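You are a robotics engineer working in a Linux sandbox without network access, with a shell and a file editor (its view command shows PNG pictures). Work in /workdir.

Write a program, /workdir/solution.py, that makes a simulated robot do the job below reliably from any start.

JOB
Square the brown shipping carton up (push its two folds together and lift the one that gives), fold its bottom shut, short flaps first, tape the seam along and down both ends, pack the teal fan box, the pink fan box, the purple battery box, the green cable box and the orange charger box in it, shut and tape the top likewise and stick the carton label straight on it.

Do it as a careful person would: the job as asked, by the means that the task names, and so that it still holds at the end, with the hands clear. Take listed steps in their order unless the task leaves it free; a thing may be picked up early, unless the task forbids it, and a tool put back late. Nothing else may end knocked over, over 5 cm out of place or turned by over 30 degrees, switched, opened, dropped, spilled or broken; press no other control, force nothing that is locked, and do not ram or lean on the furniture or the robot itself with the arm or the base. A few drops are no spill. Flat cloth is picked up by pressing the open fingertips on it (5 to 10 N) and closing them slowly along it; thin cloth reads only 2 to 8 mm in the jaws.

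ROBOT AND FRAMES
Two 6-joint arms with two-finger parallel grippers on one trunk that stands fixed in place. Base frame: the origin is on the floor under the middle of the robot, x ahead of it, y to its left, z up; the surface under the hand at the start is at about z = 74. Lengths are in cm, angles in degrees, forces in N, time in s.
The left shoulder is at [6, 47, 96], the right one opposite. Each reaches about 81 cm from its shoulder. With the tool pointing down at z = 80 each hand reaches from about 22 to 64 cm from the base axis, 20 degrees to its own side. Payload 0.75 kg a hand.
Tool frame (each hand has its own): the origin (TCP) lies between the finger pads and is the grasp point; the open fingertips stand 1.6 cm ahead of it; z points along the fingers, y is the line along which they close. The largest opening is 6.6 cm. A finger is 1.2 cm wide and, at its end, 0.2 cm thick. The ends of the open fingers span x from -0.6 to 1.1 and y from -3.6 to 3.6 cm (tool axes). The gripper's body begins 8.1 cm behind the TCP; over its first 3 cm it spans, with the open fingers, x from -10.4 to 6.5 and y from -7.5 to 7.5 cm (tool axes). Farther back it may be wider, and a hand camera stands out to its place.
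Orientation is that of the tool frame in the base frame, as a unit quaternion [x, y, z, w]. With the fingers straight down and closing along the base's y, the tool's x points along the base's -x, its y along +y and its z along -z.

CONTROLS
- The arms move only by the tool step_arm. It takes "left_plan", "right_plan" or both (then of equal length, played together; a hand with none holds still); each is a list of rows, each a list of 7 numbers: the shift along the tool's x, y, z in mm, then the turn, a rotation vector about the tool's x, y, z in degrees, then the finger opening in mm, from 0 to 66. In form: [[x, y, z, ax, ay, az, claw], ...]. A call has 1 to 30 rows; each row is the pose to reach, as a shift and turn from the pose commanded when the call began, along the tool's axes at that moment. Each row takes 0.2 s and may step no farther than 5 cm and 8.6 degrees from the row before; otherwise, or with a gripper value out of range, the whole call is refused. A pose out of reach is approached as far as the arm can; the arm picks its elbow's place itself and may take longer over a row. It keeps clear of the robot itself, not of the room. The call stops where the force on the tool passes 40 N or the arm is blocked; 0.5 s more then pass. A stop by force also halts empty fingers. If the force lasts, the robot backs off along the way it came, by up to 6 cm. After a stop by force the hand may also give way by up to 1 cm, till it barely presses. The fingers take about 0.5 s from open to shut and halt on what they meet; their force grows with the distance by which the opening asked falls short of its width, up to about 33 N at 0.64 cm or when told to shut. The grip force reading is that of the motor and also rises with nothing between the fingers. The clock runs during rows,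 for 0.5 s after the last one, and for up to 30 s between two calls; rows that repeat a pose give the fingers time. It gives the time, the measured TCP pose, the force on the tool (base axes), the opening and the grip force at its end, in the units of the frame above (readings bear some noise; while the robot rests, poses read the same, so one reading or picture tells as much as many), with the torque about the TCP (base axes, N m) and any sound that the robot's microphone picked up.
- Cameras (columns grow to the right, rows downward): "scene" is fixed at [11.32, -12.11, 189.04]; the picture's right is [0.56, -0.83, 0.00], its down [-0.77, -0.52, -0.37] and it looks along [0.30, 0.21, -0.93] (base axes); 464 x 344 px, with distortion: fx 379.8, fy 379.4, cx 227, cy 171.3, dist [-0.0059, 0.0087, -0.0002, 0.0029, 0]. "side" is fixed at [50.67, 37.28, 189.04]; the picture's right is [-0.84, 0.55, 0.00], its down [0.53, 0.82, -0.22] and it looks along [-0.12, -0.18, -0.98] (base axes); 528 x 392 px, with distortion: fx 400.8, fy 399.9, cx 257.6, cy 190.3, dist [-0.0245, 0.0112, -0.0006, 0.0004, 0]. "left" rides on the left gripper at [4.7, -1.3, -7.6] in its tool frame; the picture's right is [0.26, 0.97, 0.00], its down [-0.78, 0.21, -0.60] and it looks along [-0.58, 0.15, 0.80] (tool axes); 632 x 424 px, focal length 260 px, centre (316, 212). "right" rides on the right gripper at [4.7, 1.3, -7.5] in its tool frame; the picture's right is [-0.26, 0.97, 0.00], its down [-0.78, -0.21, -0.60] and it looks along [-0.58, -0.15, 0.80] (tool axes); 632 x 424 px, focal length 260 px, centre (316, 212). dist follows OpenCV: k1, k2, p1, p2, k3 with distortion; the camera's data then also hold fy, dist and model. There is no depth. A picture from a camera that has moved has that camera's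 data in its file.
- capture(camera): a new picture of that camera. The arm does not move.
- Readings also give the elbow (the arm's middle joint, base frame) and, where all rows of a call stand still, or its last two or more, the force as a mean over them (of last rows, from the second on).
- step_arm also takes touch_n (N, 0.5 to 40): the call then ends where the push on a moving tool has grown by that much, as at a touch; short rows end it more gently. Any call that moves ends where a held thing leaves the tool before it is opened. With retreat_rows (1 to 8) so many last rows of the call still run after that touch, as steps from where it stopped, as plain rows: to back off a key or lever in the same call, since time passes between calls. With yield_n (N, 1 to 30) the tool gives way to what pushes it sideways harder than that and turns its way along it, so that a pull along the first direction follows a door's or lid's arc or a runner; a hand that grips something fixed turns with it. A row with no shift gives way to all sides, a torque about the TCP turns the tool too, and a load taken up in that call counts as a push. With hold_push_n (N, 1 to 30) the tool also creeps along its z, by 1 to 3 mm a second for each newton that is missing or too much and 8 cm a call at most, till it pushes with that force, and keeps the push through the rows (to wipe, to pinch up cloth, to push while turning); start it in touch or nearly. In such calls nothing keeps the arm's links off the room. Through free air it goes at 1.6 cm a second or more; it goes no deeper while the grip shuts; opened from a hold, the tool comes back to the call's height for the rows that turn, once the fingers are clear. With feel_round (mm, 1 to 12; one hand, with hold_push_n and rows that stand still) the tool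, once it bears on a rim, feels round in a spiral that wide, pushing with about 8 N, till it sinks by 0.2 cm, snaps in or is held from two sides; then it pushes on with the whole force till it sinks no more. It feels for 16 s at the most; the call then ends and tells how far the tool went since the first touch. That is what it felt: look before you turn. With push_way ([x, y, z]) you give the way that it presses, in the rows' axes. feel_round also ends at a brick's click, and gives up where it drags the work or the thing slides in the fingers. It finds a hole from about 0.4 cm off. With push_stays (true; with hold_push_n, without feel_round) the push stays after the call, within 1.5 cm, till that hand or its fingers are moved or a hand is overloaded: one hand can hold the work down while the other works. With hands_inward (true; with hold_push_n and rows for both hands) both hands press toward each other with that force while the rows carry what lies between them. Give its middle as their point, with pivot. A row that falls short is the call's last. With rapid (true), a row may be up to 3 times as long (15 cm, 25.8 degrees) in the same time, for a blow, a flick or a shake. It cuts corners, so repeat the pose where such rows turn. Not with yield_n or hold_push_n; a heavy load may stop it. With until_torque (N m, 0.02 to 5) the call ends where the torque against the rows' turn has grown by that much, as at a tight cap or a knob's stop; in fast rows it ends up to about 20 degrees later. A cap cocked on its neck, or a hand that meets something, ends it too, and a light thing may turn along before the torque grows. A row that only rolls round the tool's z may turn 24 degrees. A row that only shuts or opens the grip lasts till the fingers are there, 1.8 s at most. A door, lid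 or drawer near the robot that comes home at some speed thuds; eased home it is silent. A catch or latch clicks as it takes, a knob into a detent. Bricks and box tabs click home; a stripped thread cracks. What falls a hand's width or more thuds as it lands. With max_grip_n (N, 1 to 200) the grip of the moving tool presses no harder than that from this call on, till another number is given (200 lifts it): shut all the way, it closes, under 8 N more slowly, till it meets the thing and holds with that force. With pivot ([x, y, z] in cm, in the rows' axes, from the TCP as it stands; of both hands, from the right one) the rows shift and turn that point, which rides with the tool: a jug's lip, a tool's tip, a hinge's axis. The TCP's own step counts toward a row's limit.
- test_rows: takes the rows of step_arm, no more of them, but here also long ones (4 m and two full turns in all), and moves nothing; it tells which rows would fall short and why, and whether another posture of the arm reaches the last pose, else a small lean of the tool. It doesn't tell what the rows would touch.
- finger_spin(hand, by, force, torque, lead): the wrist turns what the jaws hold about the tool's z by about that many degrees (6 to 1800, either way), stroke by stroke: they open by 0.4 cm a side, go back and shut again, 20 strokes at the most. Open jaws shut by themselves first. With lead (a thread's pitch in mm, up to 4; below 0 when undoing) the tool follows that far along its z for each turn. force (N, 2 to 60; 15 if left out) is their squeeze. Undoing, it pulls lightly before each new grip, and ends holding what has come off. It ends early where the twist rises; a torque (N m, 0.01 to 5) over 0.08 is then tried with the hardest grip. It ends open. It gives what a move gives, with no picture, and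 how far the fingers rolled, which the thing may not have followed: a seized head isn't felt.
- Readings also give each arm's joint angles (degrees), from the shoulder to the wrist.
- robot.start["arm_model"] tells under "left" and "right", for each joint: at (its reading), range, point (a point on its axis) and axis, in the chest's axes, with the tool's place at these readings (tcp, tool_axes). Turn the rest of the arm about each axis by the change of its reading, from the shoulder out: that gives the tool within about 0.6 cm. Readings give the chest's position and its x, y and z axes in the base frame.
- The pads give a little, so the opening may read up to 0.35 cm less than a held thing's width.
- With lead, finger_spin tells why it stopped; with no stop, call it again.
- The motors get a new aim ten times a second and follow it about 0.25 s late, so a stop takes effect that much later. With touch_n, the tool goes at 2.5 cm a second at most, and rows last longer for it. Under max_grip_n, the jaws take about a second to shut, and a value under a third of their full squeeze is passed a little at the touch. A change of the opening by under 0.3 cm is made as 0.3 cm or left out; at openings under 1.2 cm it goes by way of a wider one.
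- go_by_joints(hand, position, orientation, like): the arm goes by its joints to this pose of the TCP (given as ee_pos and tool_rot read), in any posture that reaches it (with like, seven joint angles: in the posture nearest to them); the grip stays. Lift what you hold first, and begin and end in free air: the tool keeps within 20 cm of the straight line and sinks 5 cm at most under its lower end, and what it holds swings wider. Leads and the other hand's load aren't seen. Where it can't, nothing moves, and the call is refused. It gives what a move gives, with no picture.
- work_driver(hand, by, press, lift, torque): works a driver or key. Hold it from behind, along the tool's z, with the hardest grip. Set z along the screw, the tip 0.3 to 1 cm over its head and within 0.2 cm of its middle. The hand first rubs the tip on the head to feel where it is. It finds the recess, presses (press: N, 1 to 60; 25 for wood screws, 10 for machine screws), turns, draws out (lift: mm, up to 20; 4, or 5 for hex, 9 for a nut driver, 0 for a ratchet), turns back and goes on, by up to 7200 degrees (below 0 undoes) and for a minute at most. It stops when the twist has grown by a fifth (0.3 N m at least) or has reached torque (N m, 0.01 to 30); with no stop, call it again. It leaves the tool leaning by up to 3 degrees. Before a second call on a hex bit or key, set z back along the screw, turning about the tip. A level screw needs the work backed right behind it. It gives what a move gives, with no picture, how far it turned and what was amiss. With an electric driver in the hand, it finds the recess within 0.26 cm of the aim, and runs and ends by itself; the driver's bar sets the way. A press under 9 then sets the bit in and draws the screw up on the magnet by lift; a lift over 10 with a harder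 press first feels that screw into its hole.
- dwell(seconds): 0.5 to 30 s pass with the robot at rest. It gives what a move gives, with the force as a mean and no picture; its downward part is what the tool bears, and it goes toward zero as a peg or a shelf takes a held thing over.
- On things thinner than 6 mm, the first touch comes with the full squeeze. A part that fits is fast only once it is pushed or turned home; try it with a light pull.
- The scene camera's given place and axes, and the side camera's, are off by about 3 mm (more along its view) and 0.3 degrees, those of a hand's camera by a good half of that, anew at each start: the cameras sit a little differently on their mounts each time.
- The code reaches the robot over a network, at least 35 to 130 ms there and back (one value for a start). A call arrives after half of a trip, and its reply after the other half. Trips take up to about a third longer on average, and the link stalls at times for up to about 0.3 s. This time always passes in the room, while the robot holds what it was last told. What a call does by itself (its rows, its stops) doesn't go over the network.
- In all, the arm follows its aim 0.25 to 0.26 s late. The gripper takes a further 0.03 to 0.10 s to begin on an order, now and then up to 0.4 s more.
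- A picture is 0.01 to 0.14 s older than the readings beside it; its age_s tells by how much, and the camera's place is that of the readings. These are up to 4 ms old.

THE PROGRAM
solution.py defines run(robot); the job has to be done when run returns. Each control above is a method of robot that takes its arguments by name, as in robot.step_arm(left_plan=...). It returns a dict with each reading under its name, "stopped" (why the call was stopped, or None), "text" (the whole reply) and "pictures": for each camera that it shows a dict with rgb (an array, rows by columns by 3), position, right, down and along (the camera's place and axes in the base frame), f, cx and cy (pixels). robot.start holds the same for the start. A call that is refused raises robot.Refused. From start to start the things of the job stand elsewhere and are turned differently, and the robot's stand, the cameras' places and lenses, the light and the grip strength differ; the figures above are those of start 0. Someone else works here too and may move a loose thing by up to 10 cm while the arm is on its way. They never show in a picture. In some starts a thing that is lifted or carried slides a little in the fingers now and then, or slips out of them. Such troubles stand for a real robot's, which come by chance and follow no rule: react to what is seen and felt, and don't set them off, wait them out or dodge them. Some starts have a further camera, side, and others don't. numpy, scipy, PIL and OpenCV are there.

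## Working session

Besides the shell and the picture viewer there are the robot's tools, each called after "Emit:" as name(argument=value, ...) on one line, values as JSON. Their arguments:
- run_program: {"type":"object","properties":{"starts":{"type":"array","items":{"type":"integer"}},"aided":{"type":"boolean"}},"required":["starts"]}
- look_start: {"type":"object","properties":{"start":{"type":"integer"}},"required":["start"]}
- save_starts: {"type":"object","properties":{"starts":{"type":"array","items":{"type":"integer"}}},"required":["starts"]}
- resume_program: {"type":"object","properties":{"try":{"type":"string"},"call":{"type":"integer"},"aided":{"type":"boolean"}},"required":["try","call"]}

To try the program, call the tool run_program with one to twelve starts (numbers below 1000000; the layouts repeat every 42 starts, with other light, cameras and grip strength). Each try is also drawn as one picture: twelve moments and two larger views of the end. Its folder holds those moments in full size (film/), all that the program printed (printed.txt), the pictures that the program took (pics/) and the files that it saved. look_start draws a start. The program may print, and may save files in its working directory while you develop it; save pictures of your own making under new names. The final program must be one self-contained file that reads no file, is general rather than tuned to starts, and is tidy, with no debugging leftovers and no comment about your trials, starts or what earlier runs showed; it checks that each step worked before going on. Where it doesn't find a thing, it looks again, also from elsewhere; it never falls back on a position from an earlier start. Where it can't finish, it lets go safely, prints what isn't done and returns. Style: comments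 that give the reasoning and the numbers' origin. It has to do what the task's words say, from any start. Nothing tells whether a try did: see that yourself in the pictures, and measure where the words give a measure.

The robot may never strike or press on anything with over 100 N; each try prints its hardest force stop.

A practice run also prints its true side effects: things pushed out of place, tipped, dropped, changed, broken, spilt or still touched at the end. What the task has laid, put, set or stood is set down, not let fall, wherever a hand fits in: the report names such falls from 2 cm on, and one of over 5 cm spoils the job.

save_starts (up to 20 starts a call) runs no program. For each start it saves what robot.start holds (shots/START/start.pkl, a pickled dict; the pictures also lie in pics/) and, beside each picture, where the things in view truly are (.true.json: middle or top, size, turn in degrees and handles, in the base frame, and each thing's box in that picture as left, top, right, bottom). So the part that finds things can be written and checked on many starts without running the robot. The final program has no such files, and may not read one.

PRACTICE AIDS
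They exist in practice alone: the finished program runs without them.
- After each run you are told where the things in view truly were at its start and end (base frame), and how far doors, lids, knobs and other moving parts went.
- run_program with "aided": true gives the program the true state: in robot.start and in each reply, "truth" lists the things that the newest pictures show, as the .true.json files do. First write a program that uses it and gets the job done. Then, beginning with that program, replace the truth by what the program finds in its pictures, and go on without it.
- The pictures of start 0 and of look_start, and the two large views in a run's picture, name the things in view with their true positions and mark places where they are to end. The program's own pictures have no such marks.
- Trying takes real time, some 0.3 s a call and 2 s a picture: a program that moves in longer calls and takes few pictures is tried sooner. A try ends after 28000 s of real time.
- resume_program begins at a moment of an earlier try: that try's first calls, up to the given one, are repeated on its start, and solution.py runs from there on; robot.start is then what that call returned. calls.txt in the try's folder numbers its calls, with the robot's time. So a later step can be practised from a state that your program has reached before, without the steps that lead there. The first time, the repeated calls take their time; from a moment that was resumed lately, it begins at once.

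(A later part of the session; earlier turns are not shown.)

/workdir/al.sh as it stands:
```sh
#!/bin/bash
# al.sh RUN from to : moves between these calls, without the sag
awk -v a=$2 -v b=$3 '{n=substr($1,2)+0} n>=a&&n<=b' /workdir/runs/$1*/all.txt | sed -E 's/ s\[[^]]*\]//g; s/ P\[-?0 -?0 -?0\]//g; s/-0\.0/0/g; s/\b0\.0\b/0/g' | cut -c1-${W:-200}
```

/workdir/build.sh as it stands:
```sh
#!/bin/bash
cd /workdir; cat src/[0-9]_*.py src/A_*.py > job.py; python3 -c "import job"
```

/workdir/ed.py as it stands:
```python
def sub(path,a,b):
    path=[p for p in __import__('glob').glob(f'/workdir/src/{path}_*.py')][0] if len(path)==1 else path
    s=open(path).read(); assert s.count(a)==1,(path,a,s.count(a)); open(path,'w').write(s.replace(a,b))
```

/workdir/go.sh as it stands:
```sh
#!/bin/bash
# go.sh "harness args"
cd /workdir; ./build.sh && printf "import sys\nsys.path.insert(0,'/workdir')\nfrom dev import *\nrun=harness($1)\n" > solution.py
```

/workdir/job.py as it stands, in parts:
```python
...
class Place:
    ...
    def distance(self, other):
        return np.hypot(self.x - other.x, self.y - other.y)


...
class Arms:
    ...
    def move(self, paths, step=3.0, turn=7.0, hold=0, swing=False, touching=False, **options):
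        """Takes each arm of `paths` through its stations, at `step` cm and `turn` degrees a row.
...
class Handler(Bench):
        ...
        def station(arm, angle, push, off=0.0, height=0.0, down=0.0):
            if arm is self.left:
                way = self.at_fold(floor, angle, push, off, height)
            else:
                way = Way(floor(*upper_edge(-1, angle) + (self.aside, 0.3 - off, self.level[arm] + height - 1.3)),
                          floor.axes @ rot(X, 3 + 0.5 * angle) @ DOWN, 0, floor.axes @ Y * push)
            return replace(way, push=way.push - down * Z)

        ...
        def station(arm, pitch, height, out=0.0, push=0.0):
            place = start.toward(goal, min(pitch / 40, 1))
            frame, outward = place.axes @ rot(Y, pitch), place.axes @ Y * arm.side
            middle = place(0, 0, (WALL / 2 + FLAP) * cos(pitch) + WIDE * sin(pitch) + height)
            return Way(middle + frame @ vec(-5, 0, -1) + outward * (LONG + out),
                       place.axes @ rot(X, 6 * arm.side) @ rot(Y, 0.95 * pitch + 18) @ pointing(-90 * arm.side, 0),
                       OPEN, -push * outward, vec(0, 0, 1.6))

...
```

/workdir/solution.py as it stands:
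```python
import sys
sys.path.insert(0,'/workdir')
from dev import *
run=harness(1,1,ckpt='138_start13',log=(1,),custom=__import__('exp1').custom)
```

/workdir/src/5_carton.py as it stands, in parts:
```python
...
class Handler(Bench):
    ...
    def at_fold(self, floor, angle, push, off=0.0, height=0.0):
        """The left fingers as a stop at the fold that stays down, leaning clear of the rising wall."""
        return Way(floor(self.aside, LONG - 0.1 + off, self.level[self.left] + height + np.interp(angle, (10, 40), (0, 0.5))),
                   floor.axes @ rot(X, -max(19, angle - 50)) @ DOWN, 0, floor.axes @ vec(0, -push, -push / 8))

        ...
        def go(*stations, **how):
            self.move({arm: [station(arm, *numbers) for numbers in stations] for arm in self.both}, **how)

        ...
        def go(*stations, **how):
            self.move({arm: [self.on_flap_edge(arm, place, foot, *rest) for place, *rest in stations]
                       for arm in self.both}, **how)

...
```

Emit:
resume_program(try="138_start13", call=26, aided=true)

```text
start 13: the program ran to its end; ended at 96 s after 36 calls; force stops 0; side effects: set lead is still touched; picture: runs/139_start13/film.png
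truly, at the start (base frame, cm): brown shipping carton middle [31.7, 21.4, 74.2], turned -85.0 degrees; teal fan box middle [54.3, 35.9, 77.3], turned 176.0 degrees; brown shipping carton inside top [27.3, 21.0, 83.3], turned -85.0 degrees; pink fan box middle [52.5, 50.7, 77.3], turned -108.0 degrees; purple battery box middle [24.6, 47.3, 75.2], turned 79.0 degrees; green cable box middle [35.6, 38.8, 75.2], turned -166.0 degrees; orange charger box middle [32.9, 48.0, 75.7], turned -128.0 degrees; carton label middle [59.6, -34.6, 81.5], turned -96.0 degrees; brown shipping carton back wall middle [33.1, 3.4, 75.2], turned to 178.0 degrees (shut 90.0, open 0.0); brown shipping carton back bottom flap middle [23.5, 2.7, 75.2], turned to 0.0 degrees (shut 90.0, open 0.0); brown shipping carton right wall middle [33.4, -0.1, 74.5], turned to 2.0 degrees (shut 90.0, open 0.0); brown shipping carton right bottom flap middle [24.2, -0.8, 74.5], turned to -0.0 degrees (shut 90.0, open 0.0); brown shipping carton back top flap middle [42.7, 4.2, 75.2], turned to 0.0 degrees (shut 90.0, open 0.0); brown shipping carton right top flap middle [42.6, 0.7, 74.5], turned to -0.0 degrees (shut 90.0, open 0.0); brown shipping carton front bottom flap middle [22.1, 20.6, 74.2], turned to 0.0 degrees (shut 90.0, open 0.0); brown shipping carton left wall middle [31.4, 24.9, 74.9], turned to 2.0 degrees (shut 90.0, open 0.0)
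truly, at the end (base frame, cm): teal fan box middle [55.9, 35.5, 77.3], turned -178.0 degrees; brown shipping carton inside top [28.5, 20.3, 83.3], turned -87.0 degrees; pink fan box middle [52.5, 50.7, 77.3], turned -108.0 degrees; purple battery box middle [24.6, 47.3, 75.2], turned 79.0 degrees; green cable box middle [35.5, 38.8, 75.2], turned -167.0 degrees; orange charger box middle [32.9, 48.0, 75.7], turned -128.0 degrees; carton label middle [59.6, -34.6, 81.5], turned -96.0 degrees; brown shipping carton left wall middle [32.8, 24.2, 76.3], turned to 11.0 degrees (shut 90.0, open 0.0); brown shipping carton left bottom flap middle [23.5, 23.8, 76.3], turned to 0.0 degrees (shut 90.0, open 0.0); brown shipping carton left top flap middle [42.0, 24.6, 76.3], turned to -0.0 degrees (shut 90.0, open 0.0); brown shipping carton right wall middle [33.9, -0.9, 75.9], turned to 11.0 degrees (shut 90.0, open 0.0); brown shipping carton back wall middle [33.7, 2.8, 78.0], turned to 169.0 degrees (shut 90.0, open 0.0); brown shipping carton front bottom flap middle [23.3, 20.1, 74.2], turned to 0.2 degrees (shut 90.0, open 0.0); brown shipping carton front top flap middle [42.5, 20.9, 74.2], turned to 0.1 degrees (shut 90.0, open 0.0); brown shipping carton right top flap middle [43.1, -0.4, 75.9], turned to 0.0 degrees (shut 90.0, open 0.0); brown shipping carton right bottom flap middle [24.6, -1.3, 75.9], turned to 0.0 degrees (shut 90.0, open 0.0)
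truly, parts that move: brown shipping carton back wall turns from 90 (shut) to 0 (open) degrees: 178 at the start, 132.2 to 178 on the way, 169 at the end; brown shipping carton back bottom flap turns from 90 (shut) to 0 (open) degrees: 0 at the start, 0 to 0 on the way, 0 at the end; brown shipping carton right wall turns from 90 (shut) to 0 (open) degrees: 2 at the start, 2 to 47.8 on the way, 11 at the end; brown shipping carton right bottom flap turns from 90 (shut) to 0 (open) degrees: -0 at the start, -0 to -0 on the way, 0 at the end; brown shipping carton back top flap turns from 90 (shut) to 0 (open) degrees: 0 at the start, 0 to 0 on the way, 0 at the end; brown shipping carton right top flap turns from 90 (shut) to 0 (open) degrees: -0 at the start, -0 to -0 on the way, 0 at the end; brown shipping carton front bottom flap turns from 90 (shut) to 0 (open) degrees: 0 at the start, 0 to 0.3 on the way, 0.2 at the end; brown shipping carton left wall turns from 90 (shut) to 0 (open) degrees: 2 at the start, 2 to 47.8 on the way, 11 at the end
```

```bash
cd /workdir; grep -v "^#\|stopped in" runs/139_start13/log.txt| cut -c1-200; ./al.sh 139_start13 40 80 | grep -v make_room
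```

```text
resumed, hands off by 0.03 C[31.7 21.4 74.2]-85/0 lw2 rw2
roomiest [33.6 10.1  1.2] 0 4.7
roomiest [33.4 10.   2.6] 0 7.2
roomiest [33.4 10.4  2.5] 0 7.7
level [-0.1 -0.3]
apart 43.10012291177747
apart 42.93733683804211
apart 39.41194978797574
True
#47 prise:1049 L p[32.6 32.7 85.9] e[0.1 -0.1 -0.1] F[1 -1 1] o0.00 R p[34.4 -11.9 85.9] e[0 0 -0.1] F[-3 -3 1] o0.00
#48 prise:1049 L p[32.7 32.8 76.4] e[0.2 0 -0.1] F[1 -0 2] o0.00 R p[34.4 -11.7 76.3] e[0 0.2 -0.2] F[0 1 2] o0.00
#49 touch:327 L p[32.4 32.8 73.8] e[0 0 0] F[-1 -1 3] o0.00
#50 touch:327 L p[33.2 32.6 73.9] e[0 0 0] F[-0 -1 4] o0.00
#51 prise:1052 L p[32.6 32.6 74.2] e[0.2 -0.2 0.3] P[0 0 -4] F[2 -1 -4] o0.00
#52 touch:327 R p[34.7 -11.8 76.6] e[0 0 0] F[-1 -1 1] o0.00
#53 touch:327 R p[34.9 -12.0 73.7] e[0 0 0] F[-1 -2 2] o0.00
#54 touch:327 R p[35.2 -11.5 73.7] e[0 0 0] F[-1 -2 1] o0.00
#55 push_again:338 L p[32.5 32.6 74.2] e[0.1 -0.1 0.3] P[0 0 -4] F[2 -0 -3] o0.00
#56 prise:1052 R p[34.7 -12.0 73.8] e[0.3 0 0.1] P[0 0 -4] F[3 3 -4] o0.00
#57 prise:1055 R p[34.8 -10.1 74.3] e[0.4 0.2 0.6] P[-0 6 -4] F[-2 -10 5] o0.00
#58 go:1041 L p[32.7 32.9 74.2] e[0.2 0.1 0.3] P[0 -10 -5] F[-1 13 -3] o0.00 R p[35.0 -10.2 74.3] e[0.7 0.1 0.6] P[-0 10 -4] F[1 -11 -2] o0.00
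#59 go:1041 L p[32.7 32.8 74.3] e[0.3 0 0.4] P[1 -22 -3] F[-2 25 -1] o0.00 R p[35.4 -10.0 76.2] e[1.1 0.1 0.6] P[-1 22 0] F[4 -21 -2] o0.00
#60 go:1041 L p[32.8 32.6 74.7] e[0.3 -0.2 0.4] P[0 -6 -1] F[3 3 -5] o0.00 R p[34.4 -4.9 86.6] e[0.3 0.3 0.8] P[-0 6 0] F[1 -2 -2] o0.00
#61 go:1041 L p[32.6 33.8 74.4] e[0.2 -0.3 0.4] F[1 -0 0] o0.00 R p[34.7 -10.6 78.7] e[0.4 0.4 0.9] F[0 1 2] o0.00
#62 prise:1064 R p[34.5 -10.8 85.4] e[0.2 0.2 0.6] F[1 1 -4] o0.00
```

```bash
cd /workdir; python3 - <<'E'
from ed import sub
sub('5',"""            self.move({arm: station(arm, 2, 0, off, 0, 4)})
        print""","""        # A stop shifts the arms' aim; that is made good in free air before the tips are pressed down.
        for height, down in ((0.7, 0), (0, 4)):
            self.move({arm: station(arm, 2, 0, off, height, down) for arm, off in beside.items()}, step=0.4)
        print""")
E
./go.sh "1,1,ckpt='138_start17',log=(1,),custom=__import__('exp1').custom"
```

```text
(no output)
```

Emit:
resume_program(try="138_start17", call=26, aided=true)

```text
start 17: the program ran to its end; ended at 67 s after 18 calls; force stops 0; side effects: none; picture: runs/140_start17/film.png
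truly, at the start (base frame, cm): brown shipping carton middle [36.2, 12.0, 74.2], turned -94.0 degrees; teal fan box middle [48.9, 31.9, 77.3], turned -179.0 degrees; brown shipping carton inside top [31.7, 12.4, 83.3], turned -94.0 degrees; pink fan box middle [51.9, 47.7, 77.3], turned -61.0 degrees; purple battery box middle [27.9, 32.0, 75.2], turned 135.0 degrees; green cable box middle [25.9, 43.4, 75.2], turned -89.0 degrees; orange charger box middle [37.4, 48.0, 75.7], turned -45.0 degrees; carton label middle [58.7, -40.3, 81.5], turned -97.0 degrees; brown shipping carton back bottom flap middle [25.3, -5.2, 75.2], turned to 0.0 degrees (shut 90.0, open 0.0); brown shipping carton back wall middle [34.9, -5.9, 75.2], turned to 178.0 degrees (shut 90.0, open 0.0); brown shipping carton right bottom flap middle [25.4, -8.8, 74.5], turned to -0.0 degrees (shut 90.0, open 0.0); brown shipping carton front bottom flap middle [26.5, 12.7, 74.2], turned to 0.0 degrees (shut 90.0, open 0.0); brown shipping carton left bottom flap middle [27.2, 16.2, 74.9], turned to 0.0 degrees (shut 90.0, open 0.0); brown shipping carton left wall middle [36.4, 15.5, 74.9], turned to 2.0 degrees (shut 90.0, open 0.0); brown shipping carton back top flap middle [44.5, -6.6, 75.2], turned to 0.0 degrees (shut 90.0, open 0.0); brown shipping carton front top flap middle [45.8, 11.3, 74.2], turned to 0.0 degrees (shut 90.0, open 0.0)
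truly, at the end (base frame, cm): teal fan box middle [48.9, 31.9, 77.3], turned -179.0 degrees; brown shipping carton inside top [32.0, 13.1, 83.3], turned -94.0 degrees; pink fan box middle [51.9, 47.7, 77.3], turned -61.0 degrees; purple battery box middle [27.9, 32.0, 75.2], turned 135.0 degrees; green cable box middle [25.9, 43.4, 75.2], turned -89.0 degrees; orange charger box middle [37.4, 48.0, 75.7], turned -45.0 degrees; carton label middle [58.7, -40.3, 81.5], turned -97.0 degrees; brown shipping carton left wall middle [36.7, 16.5, 76.2], turned to 10.8 degrees (shut 90.0, open 0.0); brown shipping carton left bottom flap middle [27.4, 17.1, 76.2], turned to 0.0 degrees (shut 90.0, open 0.0); brown shipping carton right wall middle [35.1, -8.5, 75.9], turned to 10.8 degrees (shut 90.0, open 0.0); brown shipping carton left top flap middle [45.9, 15.9, 76.2], turned to 0.0 degrees (shut 90.0, open 0.0); brown shipping carton front bottom flap middle [26.8, 13.4, 74.2], turned to 0.0 degrees (shut 90.0, open 0.0); brown shipping carton back wall middle [35.3, -4.8, 77.9], turned to 169.2 degrees (shut 90.0, open 0.0); brown shipping carton right bottom flap middle [25.8, -7.9, 75.9], turned to -0.0 degrees (shut 90.0, open 0.0); brown shipping carton right top flap middle [44.3, -9.1, 75.9], turned to -0.0 degrees (shut 90.0, open 0.0); brown shipping carton back bottom flap middle [25.7, -4.2, 77.9], turned to 0.0 degrees (shut 90.0, open 0.0)
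truly, parts that move: brown shipping carton back bottom flap turns from 90 (shut) to 0 (open) degrees: 0 at the start, 0 to 0 on the way, 0 at the end; brown shipping carton back wall turns from 90 (shut) to 0 (open) degrees: 178 at the start, 133.8 to 178 on the way, 169.2 at the end; brown shipping carton right bottom flap turns from 90 (shut) to 0 (open) degrees: -0 at the start, -0 to -0 on the way, -0 at the end; brown shipping carton front bottom flap turns from 90 (shut) to 0 (open) degrees: 0 at the start, 0 to 0 on the way, 0 at the end; brown shipping carton left bottom flap turns from 90 (shut) to 0 (open) degrees: 0 at the start, 0 to 0 on the way, 0 at the end; brown shipping carton left wall turns from 90 (shut) to 0 (open) degrees: 2 at the start, 2 to 46.2 on the way, 10.8 at the end; brown shipping carton back top flap turns from 90 (shut) to 0 (open) degrees: 0 at the start, 0 to 0 on the way, 0 at the end; brown shipping carton front top flap turns from 90 (shut) to 0 (open) degrees: 0 at the start, 0 to 0.1 on the way, 0.1 at the end
```

```bash
cd /workdir; grep -v "^#\|stopped in" runs/140_start17/log.txt| cut -c1-200; ./al.sh 140_start17 27 80 | grep -v make_room; ./go.sh "1,1,ckpt='138_start0',log=(1,),custom=__import__('exp1').custom"
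```

```text
resumed, hands off by 0.02 C[36.2 12.0 74.2]-94/0 bw178 lw2
roomiest [35.4  3.1 -3.2] -1.5 0.0
level [ 0.  -0.1]
apart 43.37778254573433
apart 43.23703936667531
apart 40.00634478853943
True
#31 prise:1049 L p[35.1 25.4 85.8] e[-0.1 0 -0.2] F[-1 1 2] o0.00 R p[33.0 -19.1 85.7] e[0.3 0.1 -0.3] F[2 1 2] o0.00
#32 prise:1049 L p[35.6 25.5 76.3] e[0.4 0 -0.2] F[1 -0 1] o0.00 R p[32.8 -19.2 76.7] e[0.1 0 0.1] F[1 1 2] o0.00
#33 touch:327 L p[34.8 25.4 74.0] e[0 0 0] F[-1 1 5] o0.00
#34 touch:327 L p[35.2 25.0 74.0] e[0 0 0] F[-2 -0 2] o0.00
#35 touch:327 R p[32.8 -18.9 74.0] e[0 0 0] F[-0 0 3] o0.00
#36 touch:327 R p[33.0 -18.6 74.0] e[0 0 0] F[-1 -2 4] o0.00
#37 prise:1054 L p[35.2 25.2 75.2] e[0.1 -0.3 0.5] F[2 -2 -4] o0.00 R p[33.0 -19.0 74.9] e[0.3 0.3 0.3] F[0 0 -4] o0.00
#38 prise:1054 L p[35.0 25.6 74.0] e[-0.2 0.1 0] P[0 0 -4] F[1 0 2] o0.00 R p[32.7 -19.2 74.1] e[0 0 0.2] P[0 0 -4] F[0 -0 0] o0.00
#39 prise:1057 R p[32.7 -17.7 74.1] e[-0.1 -0.2 0.2] P[0 6 -4] F[-4 -10 4] o0.00
#40 go:1041 L p[35.1 25.7 74.0] e[-0.1 0.2 0] P[-1 -10 -5] F[1 13 -2] o0.00 R p[32.8 -17.6 74.2] e[0 -0.1 0.2] P[1 10 -4] F[-2 -16 0] o0.00
#41 go:1041 L p[35.1 25.7 74.0] e[0 0.3 0] P[-1 -22 -3] F[1 26 -0] o0.00 R p[33.2 -17.4 75.8] e[0.4 0 -0.1] P[1 22 0] F[3 -21 -2] o0.00
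#42 go:1041 L p[34.8 25.6 74.3] e[-0.3 0.2 -0.2] P[-0 -6 -1] F[3 5 -5] o0.00 R p[33.3 -12.5 86.3] e[0.3 0 0.2] P[0 6 0] F[-0 -4 -1] o0.00
#43 go:1041 L p[35.2 26.7 74.2] e[0 -0.1 0.1] F[1 -1 1] o0.00 R p[33.0 -18.2 78.4] e[0.3 0.1 0.3] F[0 -0 2] o0.00
#44 prise:1066 R p[32.8 -18.3 84.7] e[0.1 0 -0.3] F[-0 -0 -3] o0.00
```

Emit:
resume_program(try="138_start0", call=26, aided=true)

```text
start 0: the program ran to its end; ended at 52 s after 13 calls; force stops 0; side effects: none; picture: runs/141_start0/film.png
truly, at the start (base frame, cm): brown shipping carton middle [40.9, 17.8, 74.2], turned -93.0 degrees; teal fan box middle [38.7, 37.8, 77.3], turned -7.0 degrees; brown shipping carton inside top [36.4, 18.0, 83.3], turned -93.0 degrees; pink fan box middle [48.0, 48.9, 77.3], turned 175.0 degrees; purple battery box middle [23.4, 54.9, 75.2], turned -101.0 degrees; green cable box middle [45.5, 59.1, 75.2], turned 5.0 degrees; orange charger box middle [31.3, 58.6, 75.7], turned -82.0 degrees; carton label middle [45.5, -39.3, 81.5], turned -68.0 degrees; brown shipping carton back bottom flap middle [30.4, 0.3, 75.2], turned to 0.0 degrees (shut 90.0, open 0.0); brown shipping carton back wall middle [40.0, -0.2, 75.2], turned to 178.0 degrees (shut 90.0, open 0.0); brown shipping carton front bottom flap middle [31.3, 18.2, 74.2], turned to 0.0 degrees (shut 90.0, open 0.0); brown shipping carton left bottom flap middle [31.8, 21.7, 74.9], turned to 0.0 degrees (shut 90.0, open 0.0); brown shipping carton back top flap middle [49.6, -0.7, 75.2], turned to 0.0 degrees (shut 90.0, open 0.0); brown shipping carton left wall middle [41.1, 21.3, 74.9], turned to 2.0 degrees (shut 90.0, open 0.0); brown shipping carton front top flap middle [50.5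, 17.3, 74.2], turned to 0.0 degrees (shut 90.0, open 0.0); red tape gun middle [39.1, -21.9, 76.9], turned 2.0 degrees
truly, at the end (base frame, cm): teal fan box middle [38.7, 38.0, 77.3], turned -6.0 degrees; brown shipping carton inside top [36.4, 18.0, 83.3], turned -93.0 degrees; pink fan box middle [48.0, 48.9, 77.3], turned 175.0 degrees; purple battery box middle [23.4, 54.9, 75.2], turned -101.0 degrees; green cable box middle [45.5, 59.1, 75.2], turned 5.0 degrees; orange charger box middle [31.3, 58.6, 75.7], turned -82.0 degrees; carton label middle [45.5, -39.3, 81.5], turned -68.0 degrees; red tape gun middle [39.1, -22.0, 76.9], turned 2.0 degrees; brown shipping carton right wall middle [39.8, -3.7, 74.5], turned to 2.0 degrees (shut 90.0, open 0.0); brown shipping carton left wall middle [41.1, 21.3, 74.9], turned to 2.0 degrees (shut 90.0, open 0.0); brown shipping carton back wall middle [40.0, -0.2, 75.2], turned to 178.0 degrees (shut 90.0, open 0.0); brown shipping carton left bottom flap middle [31.8, 21.7, 74.9], turned to 0.0 degrees (shut 90.0, open 0.0); brown shipping carton left top flap middle [50.3, 20.8, 74.9], turned to 0.0 degrees (shut 90.0, open 0.0); brown shipping carton back bottom flap middle [30.4, 0.3, 75.2], turned to 0.0 degrees (shut 90.0, open 0.0); brown shipping carton back top flap middle [49.6, -0.7, 75.2], turned to 0.0 degrees (shut 90.0, open 0.0); brown shipping carton front bottom flap middle [31.3, 18.2, 74.2], turned to 0.0 degrees (shut 90.0, open 0.0)
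truly, parts that move: brown shipping carton back bottom flap turns from 90 (shut) to 0 (open) degrees: 0 at the start, 0 to 0 on the way, 0 at the end; brown shipping carton back wall turns from 90 (shut) to 0 (open) degrees: 178 at the start, 178 to 178 on the way, 178 at the end; brown shipping carton front bottom flap turns from 90 (shut) to 0 (open) degrees: 0 at the start, 0 to 0 on the way, 0 at the end; brown shipping carton left bottom flap turns from 90 (shut) to 0 (open) degrees: 0 at the start, 0 to 0 on the way, 0 at the end; brown shipping carton back top flap turns from 90 (shut) to 0 (open) degrees: 0 at the start, 0 to 0 on the way, 0 at the end; brown shipping carton left wall turns from 90 (shut) to 0 (open) degrees: 2 at the start, 2 to 2 on the way, 2 at the end; brown shipping carton front top flap turns from 90 (shut) to 0 (open) degrees: 0 at the start, 0 to 0 on the way, 0 at the end; brown shipping carton left top flap turns from 90 (shut) to 0 (open) degrees: 0 at the start, 0 to 0 on the way, 0 at the end
```

```bash
cd /workdir; grep -v "^#\|stopped in" runs/141_start0/log.txt| cut -c1-200; ./al.sh 141_start0 27 80 | grep -v make_room
```

```text
resumed, hands off by 0.03 C[40.9 17.8 74.2]-93/0 bw178 lw2
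roomiest [40.3  8.5 -2.6] 0 20.0
level [2.3 1.2]
False
#31 prise:1049 L p[41.3 31.0 85.5] e[-0.1 0.1 -0.5] F[-5 0 1] o0.00 R p[39.3 -13.8 85.8] e[0 0 -0.2] F[-4 -4 -0] o0.00
#32 prise:1049 L p[41.6 30.7 76.8] e[0.2 -0.2 0.3] F[-1 0 3] o0.00 R p[39.3 -13.7 76.6] e[0 0.1 0.1] F[1 1 2] o0.00
#33 touch:327 L p[41.4 30.6 76.5] e[0 0 0] F[0 -2 1] o0.00
#34 touch:327 L p[41.8 30.5 76.3] e[0 0 0] F[-0 -1 1] o0.00
#35 touch:327 R p[39.4 -13.7 75.3] e[0 0 0] F[0 1 -1] o0.00
#36 touch:327 R p[40.1 -13.5 75.3] e[0 0 0] F[-1 0 0] o0.00
#37 prise:1054 L p[41.8 30.9 77.3] e[0.4 0 0.2] F[4 -1 -4] o0.00 R p[39.9 -13.7 76.3] e[0.5 0.2 0.4] F[3 3 -3] o0.00
#38 prise:1054 L p[41.2 30.7 76.4] e[-0.1 -0.2 0.1] P[0 0 -4] F[1 -1 5] o0.00 R p[39.2 -13.7 75.5] e[-0.1 0.1 0.2] P[0 0 -4] F[0 1 2] o0.00
#39 prise:1070 L p[41.2 31.3 88.3] e[-0.2 0.2 -0.1] F[0 0 -3] o0.00 R p[39.2 -14.3 87.3] e[-0.1 -0.1 0] F[0 1 -3] o0.00
```

```bash
cd /workdir; python3 - <<'E'
from ed import sub
sub('5',"""        for height in (12, 2.5):
            self.move({arm: station(arm, 2, 0, off, height) for arm, off in beside.items()}, swing=height > 3)
""","""        # The hands come down over the carton; on their way out they nudge aside what stands too close to it.
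        go((2, 0, -3, 12), swing=True)
        go((2, 0, -3, 2.4))
        go((2, 0, 2.8, 2.2), step=1.5, touching=True)
        self.move({arm: station(arm, 2, 0, off, 2) for arm, off in beside.items()})
""")
sub('5',"""            if goal == now:
                return""","""            if goal.distance(now) < 1 and abs(goal.yaw - now.yaw) < 3:
                return""")
sub('5',"((0.8, 22, 0.25), (1.5, 26, 0.45), (2.2, 28, 0.6))","((0.5, 22, 0.35), (1, 26, 0.45), (1.5, 28, 0.6))")
E
./go.sh "1,1,ckpt='138_start0',log=(1,),custom=__import__('exp1').custom"
```

```text
(no output)
```

Emit:
resume_program(try="138_start0", call=26, aided=true)

```text
start 0: the program ran to its end; ended at 65 s after 18 calls; force stops 0; side effects: none; picture: runs/142_start0/film.png
truly, at the start (base frame, cm): brown shipping carton middle [40.9, 17.8, 74.2], turned -93.0 degrees; teal fan box middle [38.7, 37.8, 77.3], turned -7.0 degrees; brown shipping carton inside top [36.4, 18.0, 83.3], turned -93.0 degrees; pink fan box middle [48.0, 48.9, 77.3], turned 175.0 degrees; purple battery box middle [23.4, 54.9, 75.2], turned -101.0 degrees; green cable box middle [45.5, 59.1, 75.2], turned 5.0 degrees; orange charger box middle [31.3, 58.6, 75.7], turned -82.0 degrees; carton label middle [45.5, -39.3, 81.5], turned -68.0 degrees; brown shipping carton back bottom flap middle [30.4, 0.3, 75.2], turned to 0.0 degrees (shut 90.0, open 0.0); brown shipping carton back wall middle [40.0, -0.2, 75.2], turned to 178.0 degrees (shut 90.0, open 0.0); brown shipping carton front bottom flap middle [31.3, 18.2, 74.2], turned to 0.0 degrees (shut 90.0, open 0.0); brown shipping carton left bottom flap middle [31.8, 21.7, 74.9], turned to 0.0 degrees (shut 90.0, open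 0.0); brown shipping carton back top flap middle [49.6, -0.7, 75.2], turned to 0.0 degrees (shut 90.0, open 0.0); brown shipping carton left wall middle [41.1, 21.3, 74.9], turned to 2.0 degrees (shut 90.0, open 0.0); brown shipping carton front top flap middle [50.5, 17.3, 74.2], turned to 0.0 degrees (shut 90.0, open 0.0); red tape gun middle [39.1, -21.9, 76.9], turned 2.0 degrees
truly, at the end (base frame, cm): teal fan box middle [38.5, 40.7, 77.3], turned 1.0 degrees; brown shipping carton inside top [35.9, 23.0, 83.3], turned -94.0 degrees; pink fan box middle [48.0, 48.9, 77.3], turned 175.0 degrees; purple battery box middle [23.4, 54.9, 75.2], turned -101.0 degrees; green cable box middle [45.5, 59.1, 75.2], turned 5.0 degrees; orange charger box middle [31.3, 58.6, 75.7], turned -82.0 degrees; carton label middle [45.5, -39.3, 81.5], turned -68.0 degrees; red tape gun middle [39.1, -22.7, 76.9], turned 3.0 degrees; brown shipping carton left wall middle [40.6, 26.2, 74.9], turned to 2.0 degrees (shut 90.0, open 0.0); brown shipping carton left top flap middle [49.8, 25.5, 74.9], turned to -0.0 degrees (shut 90.0, open 0.0); brown shipping carton left bottom flap middle [31.4, 26.9, 74.9], turned to 0.0 degrees (shut 90.0, open 0.0); brown shipping carton front top flap middle [49.9, 21.9, 74.2], turned to 0.2 degrees (shut 90.0, open 0.0); brown shipping carton front bottom flap middle [30.7, 23.4, 74.2], turned to 0.2 degrees (shut 90.0, open 0.0); brown shipping carton right wall middle [38.6, 1.2, 74.5], turned to 2.0 degrees (shut 90.0, open 0.0); brown shipping carton right top flap middle [47.8, 0.5, 74.5], turned to -0.0 degrees (shut 90.0, open 0.0); brown shipping carton back wall middle [38.9, 4.8, 75.2], turned to 178.0 degrees (shut 90.0, open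 0.0)
truly, parts that move: brown shipping carton back bottom flap turns from 90 (shut) to 0 (open) degrees: 0 at the start, 0 to 0 on the way, -0 at the end; brown shipping carton back wall turns from 90 (shut) to 0 (open) degrees: 178 at the start, 178 to 178 on the way, 178 at the end; brown shipping carton front bottom flap turns from 90 (shut) to 0 (open) degrees: 0 at the start, 0 to 0.2 on the way, 0.2 at the end; brown shipping carton left bottom flap turns from 90 (shut) to 0 (open) degrees: 0 at the start, 0 to 0 on the way, 0 at the end; brown shipping carton back top flap turns from 90 (shut) to 0 (open) degrees: 0 at the start, 0 to 0 on the way, 0 at the end; brown shipping carton left wall turns from 90 (shut) to 0 (open) degrees: 2 at the start, 2 to 2 on the way, 2 at the end; brown shipping carton front top flap turns from 90 (shut) to 0 (open) degrees: 0 at the start, 0 to 0.2 on the way, 0.2 at the end; brown shipping carton right bottom flap turns from 90 (shut) to 0 (open) degrees: -0 at the start, -0 to -0 on the way, -0 at the end
```

```bash
cd /workdir; grep -v "^#\|stopped in" runs/142_start0/log.txt| cut -c1-200; ./al.sh 142_start0 27 80 | grep -v make_room; grep "^#4[5-7]" runs/138_start13/all.txt >/dev/null; ./al.sh 138_start13 455 470;  ./al.sh 138_start13 493 565 | grep -v "withdraw\|2[0-9]*:12[67]" | head -40
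```

```text
resumed, hands off by 0.03 C[40.9 17.8 74.2]-93/0 bw178 lw2 rw2
roomiest [40.3  8.5 -2.6] 0 20.0
level [ 0.2 -0.3]
apart 43.152957588542385
apart 33.501821387520046
False
#31 go:1041 L p[41.3 28.0 85.6] e[0 0.1 -0.4] F[-5 0 1] o0.00 R p[39.4 -9.3 85.6] e[-0.1 -0.1 -0.4] F[-4 -5 -0] o0.00
#32 go:1041 L p[41.3 27.8 76.6] e[0.1 -0.1 0.2] F[-0 0 2] o0.00 R p[39.6 -8.9 76.6] e[0.1 0.3 0.1] F[1 1 2] o0.00
#33 go:1041 L p[41.4 33.6 76.1] e[-0.1 -0.1 -0.1] F[5 -2 -2] o0.00 R p[39.1 -14.7 75.9] e[-0.1 0.3 -0.3] F[5 6 -2] o0.00
#34 prise:1052 L p[41.1 31.0 75.9] e[-0.3 0.1 -0.1] F[-4 1 2] o0.00 R p[39.2 -13.9 75.9] e[-0.1 -0.1 -0.2] F[-4 -4 0] o0.00
#35 touch:327 L p[41.6 30.8 74.2] e[0 0 0] F[-1 -0 3] o0.00
#36 touch:327 L p[42.3 30.6 74.2] e[0 0 0] F[-2 -0 3] o0.00
#37 touch:327 R p[39.6 -13.2 73.7] e[0 0 0] F[-3 -2 0] o0.00
#38 touch:327 R p[40.1 -13.2 73.7] e[0 0 0] F[-3 -2 2] o0.00
#39 prise:1057 L p[41.8 30.8 75.2] e[0.5 0 0.3] F[3 -0 -4] o0.00 R p[39.8 -13.5 74.9] e[0.5 0.4 0.5] F[4 3 -3] o0.00
#40 prise:1057 L p[41.3 30.8 74.2] e[0 -0.1 0] P[0 0 -4] F[-1 0 1] o0.00 R p[39.2 -13.5 74.0] e[-0.1 0.3 0.3] P[0 0 -4] F[0 2 5] o0.00
#41 prise:1060 R p[39.3 -12.1 73.9] e[-0.1 0.1 0.2] P[0 6 -4] F[-5 -10 3] o0.00
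#42 go:1041 L p[41.5 31.1 74.3] e[0.2 0.2 0.1] P[-0 -10 -5] F[-2 12 8] o0.00 R p[39.4 -12.0 73.9] e[0 0.1 0.2] P[0 10 -4] F[-2 -12 -1] o0.00
#43 go:1041 L p[39.7 26.3 74.9] e[-1.6 -4.6 0.6] P[-1 -22 -3] F[1 -0 -3] o0.00 R p[37.0 -7.0 77.1] e[-2.4 5.0 1.5] P[1 22 0] F[4 6 -2] o0.00
#44 prise:1073 L p[41.4 31.3 86.3] e[0.1 0.1 0.1] F[0 -0 -3] o0.00 R p[39.3 -14.4 85.6] e[0.1 -0.2 -0.1] F[0 -0 -4] o0.00
#459 go:1272 L p[40.0 19.0 88.4] e[-0.1 0.1 -0.5] F[-4 2 -0] o6.59 R p[36.2 -11.0 88.9] e[-0.2 0.1 0] F[-3 -3 0] o6.56
#460 go:1272 L p[40.4 18.7 82.1] e[0.3 -0.2 0.2] F[2 -0 1] o6.59 R p[36.4 -10.9 82.0] e[0 0.1 0.1] F[-0 1 1] o6.56
#461 go:1272 L p[31.3 14.6 82.1] e[0.2 -0.2 0.2] P[11 -11 0] F[-7 7 -4] o6.59 R p[45.9 -6.9 81.7] e[0 0 -0.2] P[-11 11 0] F[5 -15 1] o6.56
#462 go:1272 L p[29.6 16.5 88.7] e[-0.1 0.2 -0.2] F[1 0 -3] o6.59 R p[47.3 -8.2 88.8] e[0 0.1 -0.1] F[-4 -3 -2] o6.56
#468 go:1272 L p[50.8 12.3 88.1] e[0 -0.3 -0.8] F[-9 5 -1] o6.59 R p[30.5 0.1 88.5] e[-0.7 -0.1 -0.4] F[-2 -4 2] o6.56
#469 go:1272 L p[50.8 12.4 81.3] e[-0.1 -0.1 -0.6] F[9 -4 -3] o6.59 R p[31.2 0.3 82.0] e[0 0.1 0.1] F[-0 1 2] o6.56
#470 go:1272 L p[48.6 10.4 82.4] e[0 0 0] F[-7 4 0] o6.59 R p[31.4 0.5 81.5] e[0 0 0] F[-5 -7 1] o6.56
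#493 back_off:1882 L p[47.7 9.4 82.0] e[0.1 0.1 -0.1] F[-8 4 2] o6.59
#494 back_off:1884 L p[49.7 12.0 89.1] e[0 0 -1.0] F[1 -1 -2] o6.59
#495 lift:1706 L p[49.7 12.0 99.9] e[0.1 0 -0.7] F[-6 4 -2] o6.59
#496 back_off:1882 R p[30.5 -0.2 81.6] e[-0.1 0.1 0.1] F[-2 -6 1] o6.56
#497 back_off:1884 R p[27.8 -2.4 89.2] e[-0.3 0.1 -0.4] F[1 2 -3] o6.56
#498 lift:1706 R p[27.7 -2.4 100.2] e[-0.4 0 -0.5] F[-0 0 -3] o6.56
#504 go:1272 L p[48.7 9.9 88.3] e[-0.3 -0.4 -0.6] F[-8 4 0] o6.59 R p[28.7 -1.2 88.8] e[-0.2 0.1 -0.1] F[-2 -5 1] o6.56
#505 go:1272 L p[49.0 10.2 81.3] e[-0.1 0 -0.6] F[8 -6 -2] o6.59 R p[29.0 -1.2 82.3] e[0 0.1 0.4] F[1 2 2] o6.56
#506 go:1272 L p[33.6 12.5 82.2] e[-0.1 0.1 0.3] P[11 -11 0] F[-6 6 -3] o6.59 R p[43.3 -4.1 81.8] e[0 0.3 -0.1] P[-11 11 0] F[2 -15 1] o6.56
#507 go:1272 L p[32.0 14.4 88.7] e[-0.3 0.6 -0.2] F[-1 0 -2] o6.59 R p[44.8 -5.7 88.2] e[0 0.1 -0.7] F[-1 1 -2] o6.56
#513 go:1272 L p[49.9 11.7 88.5] e[-0.4 -0.3 -0.4] F[-8 5 -1] o6.59 R p[24.9 -4.2 89.1] e[-0.1 0.3 0.2] F[-2 -4 1] o6.56
#514 go:1272 L p[50.4 11.8 81.7] e[0.1 -0.2 -0.2] F[7 -3 -1] o6.59 R p[25.1 -4.4 82.2] e[0.1 0.1 0.3] F[-0 1 1] o6.56
#515 go:1272 L p[41.8 17.1 82.1] e[0.8 0.2 0.2] P[-0 -15 0] F[7 13 -2] o6.59 R p[35.7 -8.5 81.8] e[-0.3 0.4 -0.1] P[0 15 0] F[-4 -17 1] o6.56
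#516 go:1272 L p[40.9 18.9 88.9] e[-0.1 0 0] F[-0 1 -2] o6.59 R p[35.6 -10.8 88.3] e[-0.4 0.1 -0.6] F[-0 0 -3] o6.56
#522 go:1272 L p[31.9 19.0 88.9] e[-0.1 -0.5 0] F[1 -0 1] o6.59 R p[31.2 -10.2 88.8] e[0.3 0.1 -0.1] F[1 0 3] o6.56
#523 go:1272 L p[32.0 19.2 81.8] e[0.1 -0.3 -0.1] F[1 -0 1] o6.59 R p[30.9 -10.1 82.0] e[0 0.2 0.1] F[1 0 2] o6.56
#524 go:1272 L p[38.6 16.7 82.0] e[0 -0.2 0.1] P[-0 -15 0] F[4 16 -2] o6.59 R p[38.0 -8.8 81.7] e[-0.3 0.1 -0.2] P[0 15 0] F[-5 -20 2] o6.59
#525 go:1272 L p[38.4 19.0 88.7] e[-0.3 0.1 -0.2] F[0 0 -3] o6.59 R p[38.1 -10.9 88.4] e[-0.2 0 -0.5] F[-0 1 -4] o6.56
#531 go:1272 L p[31.3 18.6 88.7] e[-0.3 -0.3 -0.2] F[1 -0 1] o6.59 R p[31.2 -10.4 88.9] e[-0.3 0.5 0] F[1 1 2] o6.56
#532 go:1272 L p[31.6 18.6 81.9] e[0 -0.3 0] F[-0 -1 2] o6.59 R p[31.4 -10.7 82.1] e[0 0.2 0.2] F[1 -0 2] o6.56
#533 go:1272 L p[38.0 16.7 81.8] e[-0.5 -0.2 -0.1] P[-0 -15 0] F[-4 20 3] o6.59 R p[38.3 -8.8 81.9] e[-0.1 0.1 0] P[0 15 0] F[-4 -20 1] o6.56
#534 go:1272 L p[38.5 19.0 88.7] e[0 0.1 -0.2] F[0 -0 -3] o6.59 R p[38.3 -11.1 88.4] e[-0.2 -0.2 -0.5] F[-1 1 -3] o6.56
#540 go:1272 L p[30.5 18.0 88.7] e[0 -0.7 -0.2] F[1 0 2] o6.59 R p[32.0 -11.2 88.8] e[-0.1 -0.1 -0.1] F[1 1 2] o6.56
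#541 go:1272 L p[30.7 18.6 81.9] e[0.2 -0.1 0] F[1 -0 2] o6.59 R p[32.1 -10.8 81.8] e[0 0.3 -0.1] F[1 0 2] o6.56
#542 go:1272 L p[37.4 16.7 81.8] e[-0.8 -0.2 -0.1] P[-0 -15 0] F[-6 20 3] o6.59 R p[39.0 -8.8 82.0] e[0.2 0.1 0.1] P[0 15 0] F[5 -12 -1] o6.56
#543 go:1272 L p[37.9 19.0 88.4] e[-0.3 0.1 -0.5] F[-1 -0 -3] o6.59 R p[38.5 -11.1 88.5] e[-0.3 -0.2 -0.4] F[-0 0 -3] o6.56
#549 go:1272 L p[30.1 18.1 88.8] e[-0.1 -0.6 -0.1] F[0 0 1] o6.59 R p[32.6 -10.8 89.0] e[-0.3 0.2 0.1] F[-2 -3 1] o6.56
#550 go:1272 L p[30.0 18.4 81.9] e[-0.2 -0.2 0] F[1 -0 2] o6.59 R p[32.9 -10.8 82.1] e[0 0.3 0.2] F[1 0 2] o6.56
#551 go:1272 L p[37.1 16.5 81.8] e[-0.9 -0.4 -0.1] P[-0 -15 0] F[-6 18 2] o6.59 R p[39.4 -8.9 81.5] e[0.5 0 -0.4] P[0 15 0] F[7 -10 -3] o6.56
#552 go:1272 L p[37.9 18.9 88.5] e[-0.1 0 -0.4] F[-1 -0 -2] o6.59 R p[39.1 -11.2 88.2] e[0.2 -0.3 -0.7] F[1 1 -2] o6.56
#558 go:1272 L p[30.1 18.2 88.7] e[-0.1 -0.2 -0.2] F[0 1 2] o6.59 R p[33.5 -11.2 88.8] e[0.2 0.1 -0.1] F[-3 -2 -1] o6.56
#559 go:1272 L p[30.3 18.2 81.9] e[0.1 -0.2 0] F[1 -1 2] o6.59 R p[33.2 -10.9 82.0] e[-0.2 0.4 0.1] F[1 1 2] o6.56
#560 go:1272 L p[36.9 16.4 81.7] e[-1.0 -0.5 -0.2] P[-0 -15 0] F[-7 19 1] o6.59 R p[39.4 -9.0 81.7] e[0.4 -0.1 -0.2] P[0 15 0] F[7 -10 -2] o6.56
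#561 go:1272 L p[37.8 19.0 88.6] e[-0.2 0.1 -0.3] F[-0 0 -3] o6.59 R p[38.9 -11.1 88.4] e[-0.1 -0.2 -0.5] F[0 1 -3] o6.56
```

```bash
cd /workdir; cp src/5_carton.py tmp/5_carton_before_roll.py; python3 - <<'E'
from ed import sub
sub('5',"""                way = self.at_fold(floor, angle, push, off, height)
""","""                way = replace(self.at_fold(floor, angle, push, off, height), at=TIP - 0.5 * X,
                              axes=floor.axes @ rot(X, -max(9, 0.3 * angle)) @ DOWN @ rot(Z, 90))
""")
sub('5',"go((62, 5), (45, 2), (30, 0), (15, 0, 1.3), step=1.5, touching=True)","go((52, 5), (45, 2), (30, 0), (15, 0, 1.3), step=1.5, touching=True)")
E
./go.sh "1,1,ckpt='138_start0',log=(1,),custom=__import__('exp1').custom"
```

```text
(no output)
```

Emit:
resume_program(try="138_start0", call=26, aided=true)

```text
start 0: the program ran to its end; ended at 73 s after 21 calls; force stops 0; side effects: none; picture: runs/143_start0/film.png
truly, at the start (base frame, cm): brown shipping carton middle [40.9, 17.8, 74.2], turned -93.0 degrees; teal fan box middle [38.7, 37.8, 77.3], turned -7.0 degrees; brown shipping carton inside top [36.4, 18.0, 83.3], turned -93.0 degrees; pink fan box middle [48.0, 48.9, 77.3], turned 175.0 degrees; purple battery box middle [23.4, 54.9, 75.2], turned -101.0 degrees; green cable box middle [45.5, 59.1, 75.2], turned 5.0 degrees; orange charger box middle [31.3, 58.6, 75.7], turned -82.0 degrees; carton label middle [45.5, -39.3, 81.5], turned -68.0 degrees; brown shipping carton back bottom flap middle [30.4, 0.3, 75.2], turned to 0.0 degrees (shut 90.0, open 0.0); brown shipping carton back wall middle [40.0, -0.2, 75.2], turned to 178.0 degrees (shut 90.0, open 0.0); brown shipping carton front bottom flap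 middle [31.3, 18.2, 74.2], turned to 0.0 degrees (shut 90.0, open 0.0); brown shipping carton left bottom flap middle [31.8, 21.7, 74.9], turned to 0.0 degrees (shut 90.0, open 0.0); brown shipping carton back top flap middle [49.6, -0.7, 75.2], turned to 0.0 degrees (shut 90.0, open 0.0); brown shipping carton left wall middle [41.1, 21.3, 74.9], turned to 2.0 degrees (shut 90.0, open 0.0); brown shipping carton front top flap middle [50.5, 17.3, 74.2], turned to 0.0 degrees (shut 90.0, open 0.0); red tape gun middle [39.1, -21.9, 76.9], turned 2.0 degrees
truly, at the end (base frame, cm): teal fan box middle [38.6, 39.9, 77.3], turned -1.0 degrees; brown shipping carton inside top [36.6, 18.9, 83.3], turned -92.0 degrees; pink fan box middle [48.0, 48.9, 77.3], turned 175.0 degrees; purple battery box middle [23.4, 54.9, 75.2], turned -101.0 degrees; green cable box middle [45.5, 59.1, 75.2], turned 5.0 degrees; orange charger box middle [31.3, 58.6, 75.7], turned -82.0 degrees; carton label middle [45.5, -39.3, 81.5], turned -68.0 degrees; brown shipping carton left wall middle [41.2, 22.3, 75.6], turned to 6.7 degrees (shut 90.0, open 0.0); red tape gun middle [39.1, -22.7, 76.9], turned 3.0 degrees; brown shipping carton left bottom flap middle [31.9, 22.7, 75.6], turned to 0.0 degrees (shut 90.0, open 0.0); brown shipping carton left top flap middle [50.4, 21.9, 75.6], turned to 0.0 degrees (shut 90.0, open 0.0); brown shipping carton right wall middle [40.1, -2.8, 75.2], turned to 6.7 degrees (shut 90.0, open 0.0); brown shipping carton front bottom flap middle [31.4, 19.1, 74.2], turned to 0.1 degrees (shut 90.0, open 0.0); brown shipping carton back wall middle [40.3, 0.8, 76.7], turned to 173.3 degrees (shut 90.0, open 0.0); brown shipping carton front top flap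 middle [50.6, 18.3, 74.2], turned to 0.4 degrees (shut 90.0, open 0.0); brown shipping carton right bottom flap middle [30.9, -2.4, 75.2], turned to -0.0 degrees (shut 90.0, open 0.0)
truly, parts that move: brown shipping carton back bottom flap turns from 90 (shut) to 0 (open) degrees: 0 at the start, 0 to 0 on the way, 0 at the end; brown shipping carton back wall turns from 90 (shut) to 0 (open) degrees: 178 at the start, 134.2 to 178 on the way, 173.3 at the end; brown shipping carton front bottom flap turns from 90 (shut) to 0 (open) degrees: 0 at the start, 0 to 0.1 on the way, 0.1 at the end; brown shipping carton left bottom flap turns from 90 (shut) to 0 (open) degrees: 0 at the start, 0 to 0 on the way, 0 at the end; brown shipping carton back top flap turns from 90 (shut) to 0 (open) degrees: 0 at the start, 0 to 0 on the way, 0 at the end; brown shipping carton left wall turns from 90 (shut) to 0 (open) degrees: 2 at the start, 2 to 45.8 on the way, 6.7 at the end; brown shipping carton front top flap turns from 90 (shut) to 0 (open) degrees: 0 at the start, 0 to 0.4 on the way, 0.4 at the end; brown shipping carton right bottom flap turns from 90 (shut) to 0 (open) degrees: -0 at the start, -0 to -0 on the way, -0 at the end
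```

```bash
cd /workdir; grep -v "^#\|stopped in" runs/143_start0/log.txt| cut -c1-200; ./al.sh 143_start0 27 80 | grep -v make_room
```

```text
resumed, hands off by 0.03 C[40.9 17.8 74.2]-93/0 bw178 lw2 rw2
roomiest [40.3  8.5 -2.6] 0 20.0
level [-0.1 -0.3]
apart 43.38209793503239
apart 43.09976682303503
apart 39.919786102653354
True
#31 go:1042 L p[41.2 28.0 85.6] e[0 0.1 -0.4] F[-4 0 1] o0.00 R p[39.3 -9.4 85.7] e[-0.2 -0.2 -0.4] F[-4 -4 -0] o0.00
#32 go:1042 L p[41.3 27.7 76.5] e[0.1 -0.1 0.1] F[-1 0 2] o0.00 R p[39.6 -8.8 76.5] e[0.1 0.3 0.1] F[1 1 2] o0.00
#33 go:1042 L p[41.5 33.6 76.1] e[0 -0.1 -0.1] F[5 -3 -2] o0.00 R p[39.2 -14.8 76.0] e[0 0.2 -0.2] F[5 6 -2] o0.00
#34 prise:1053 L p[41.3 30.9 76.0] e[-0.1 0 0] F[-4 1 1] o0.00 R p[39.3 -13.9 75.9] e[0 0 -0.1] F[-4 -3 2] o0.00
#35 touch:327 L p[41.4 31.4 73.8] e[0 0 0] F[-3 1 5] o0.00
#36 touch:327 L p[42.3 31.0 73.8] e[0 0 0] F[-1 -1 2] o0.00
#37 touch:327 R p[39.6 -13.1 73.9] e[0 0 0] F[0 0 1] o0.00
#38 touch:327 R p[40.1 -13.3 73.7] e[0 0 0] F[-4 -3 1] o0.00
#39 touch:327 R p[40.4 -13.4 73.7] e[0 0 0] F[-3 -2 1] o0.00
#40 prise:1058 L p[41.9 30.8 75.0] e[0.5 0 0.3] F[4 -2 -4] o0.00 R p[39.8 -13.6 74.9] e[0.5 0.2 0.5] F[4 4 -4] o0.00
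#41 prise:1058 L p[41.3 30.8 73.9] e[-0.1 -0.1 0] P[0 0 -4] F[1 0 2] o0.00 R p[39.3 -13.6 74.0] e[0 0.2 0.3] P[0 0 -4] F[0 2 2] o0.00
#42 prise:1061 R p[39.1 -11.7 73.9] e[-0.3 0.5 0.2] P[0 6 -4] F[-4 -6 2] o0.00
#43 go:1042 L p[41.5 31.2 73.9] e[0.2 0.3 0] P[-0 -10 -5] F[-1 12 3] o0.00 R p[39.4 -11.7 74.0] e[0 0.5 0.3] P[0 10 -4] F[-0 -10 -0] o0.00
#44 go:1042 L p[41.5 31.0 74.0] e[0.2 0.1 0] P[-1 -22 -3] F[2 23 -4] o0.00 R p[39.8 -11.6 75.8] e[0.4 0.5 0.2] P[1 22 0] F[5 -16 -2] o0.00
#45 go:1042 L p[41.2 30.5 74.3] e[-0.1 -0.3 -0.1] P[-0 -6 -1] F[5 3 -5] o0.00 R p[39.9 -7.1 86.1] e[0.3 0.1 0.3] P[0 6 0] F[-0 -5 -2] o0.00
#46 go:1042 L p[41.5 32.0 74.1] e[0.1 -0.2 0.1] F[2 -1 2] o0.00 R p[39.7 -12.8 78.3] e[0.4 0.1 0.5] F[1 -0 2] o0.00
#47 prise:1070 R p[39.5 -13.0 84.6] e[0.2 -0.1 -0.1] F[-0 0 -3] o0.00
```

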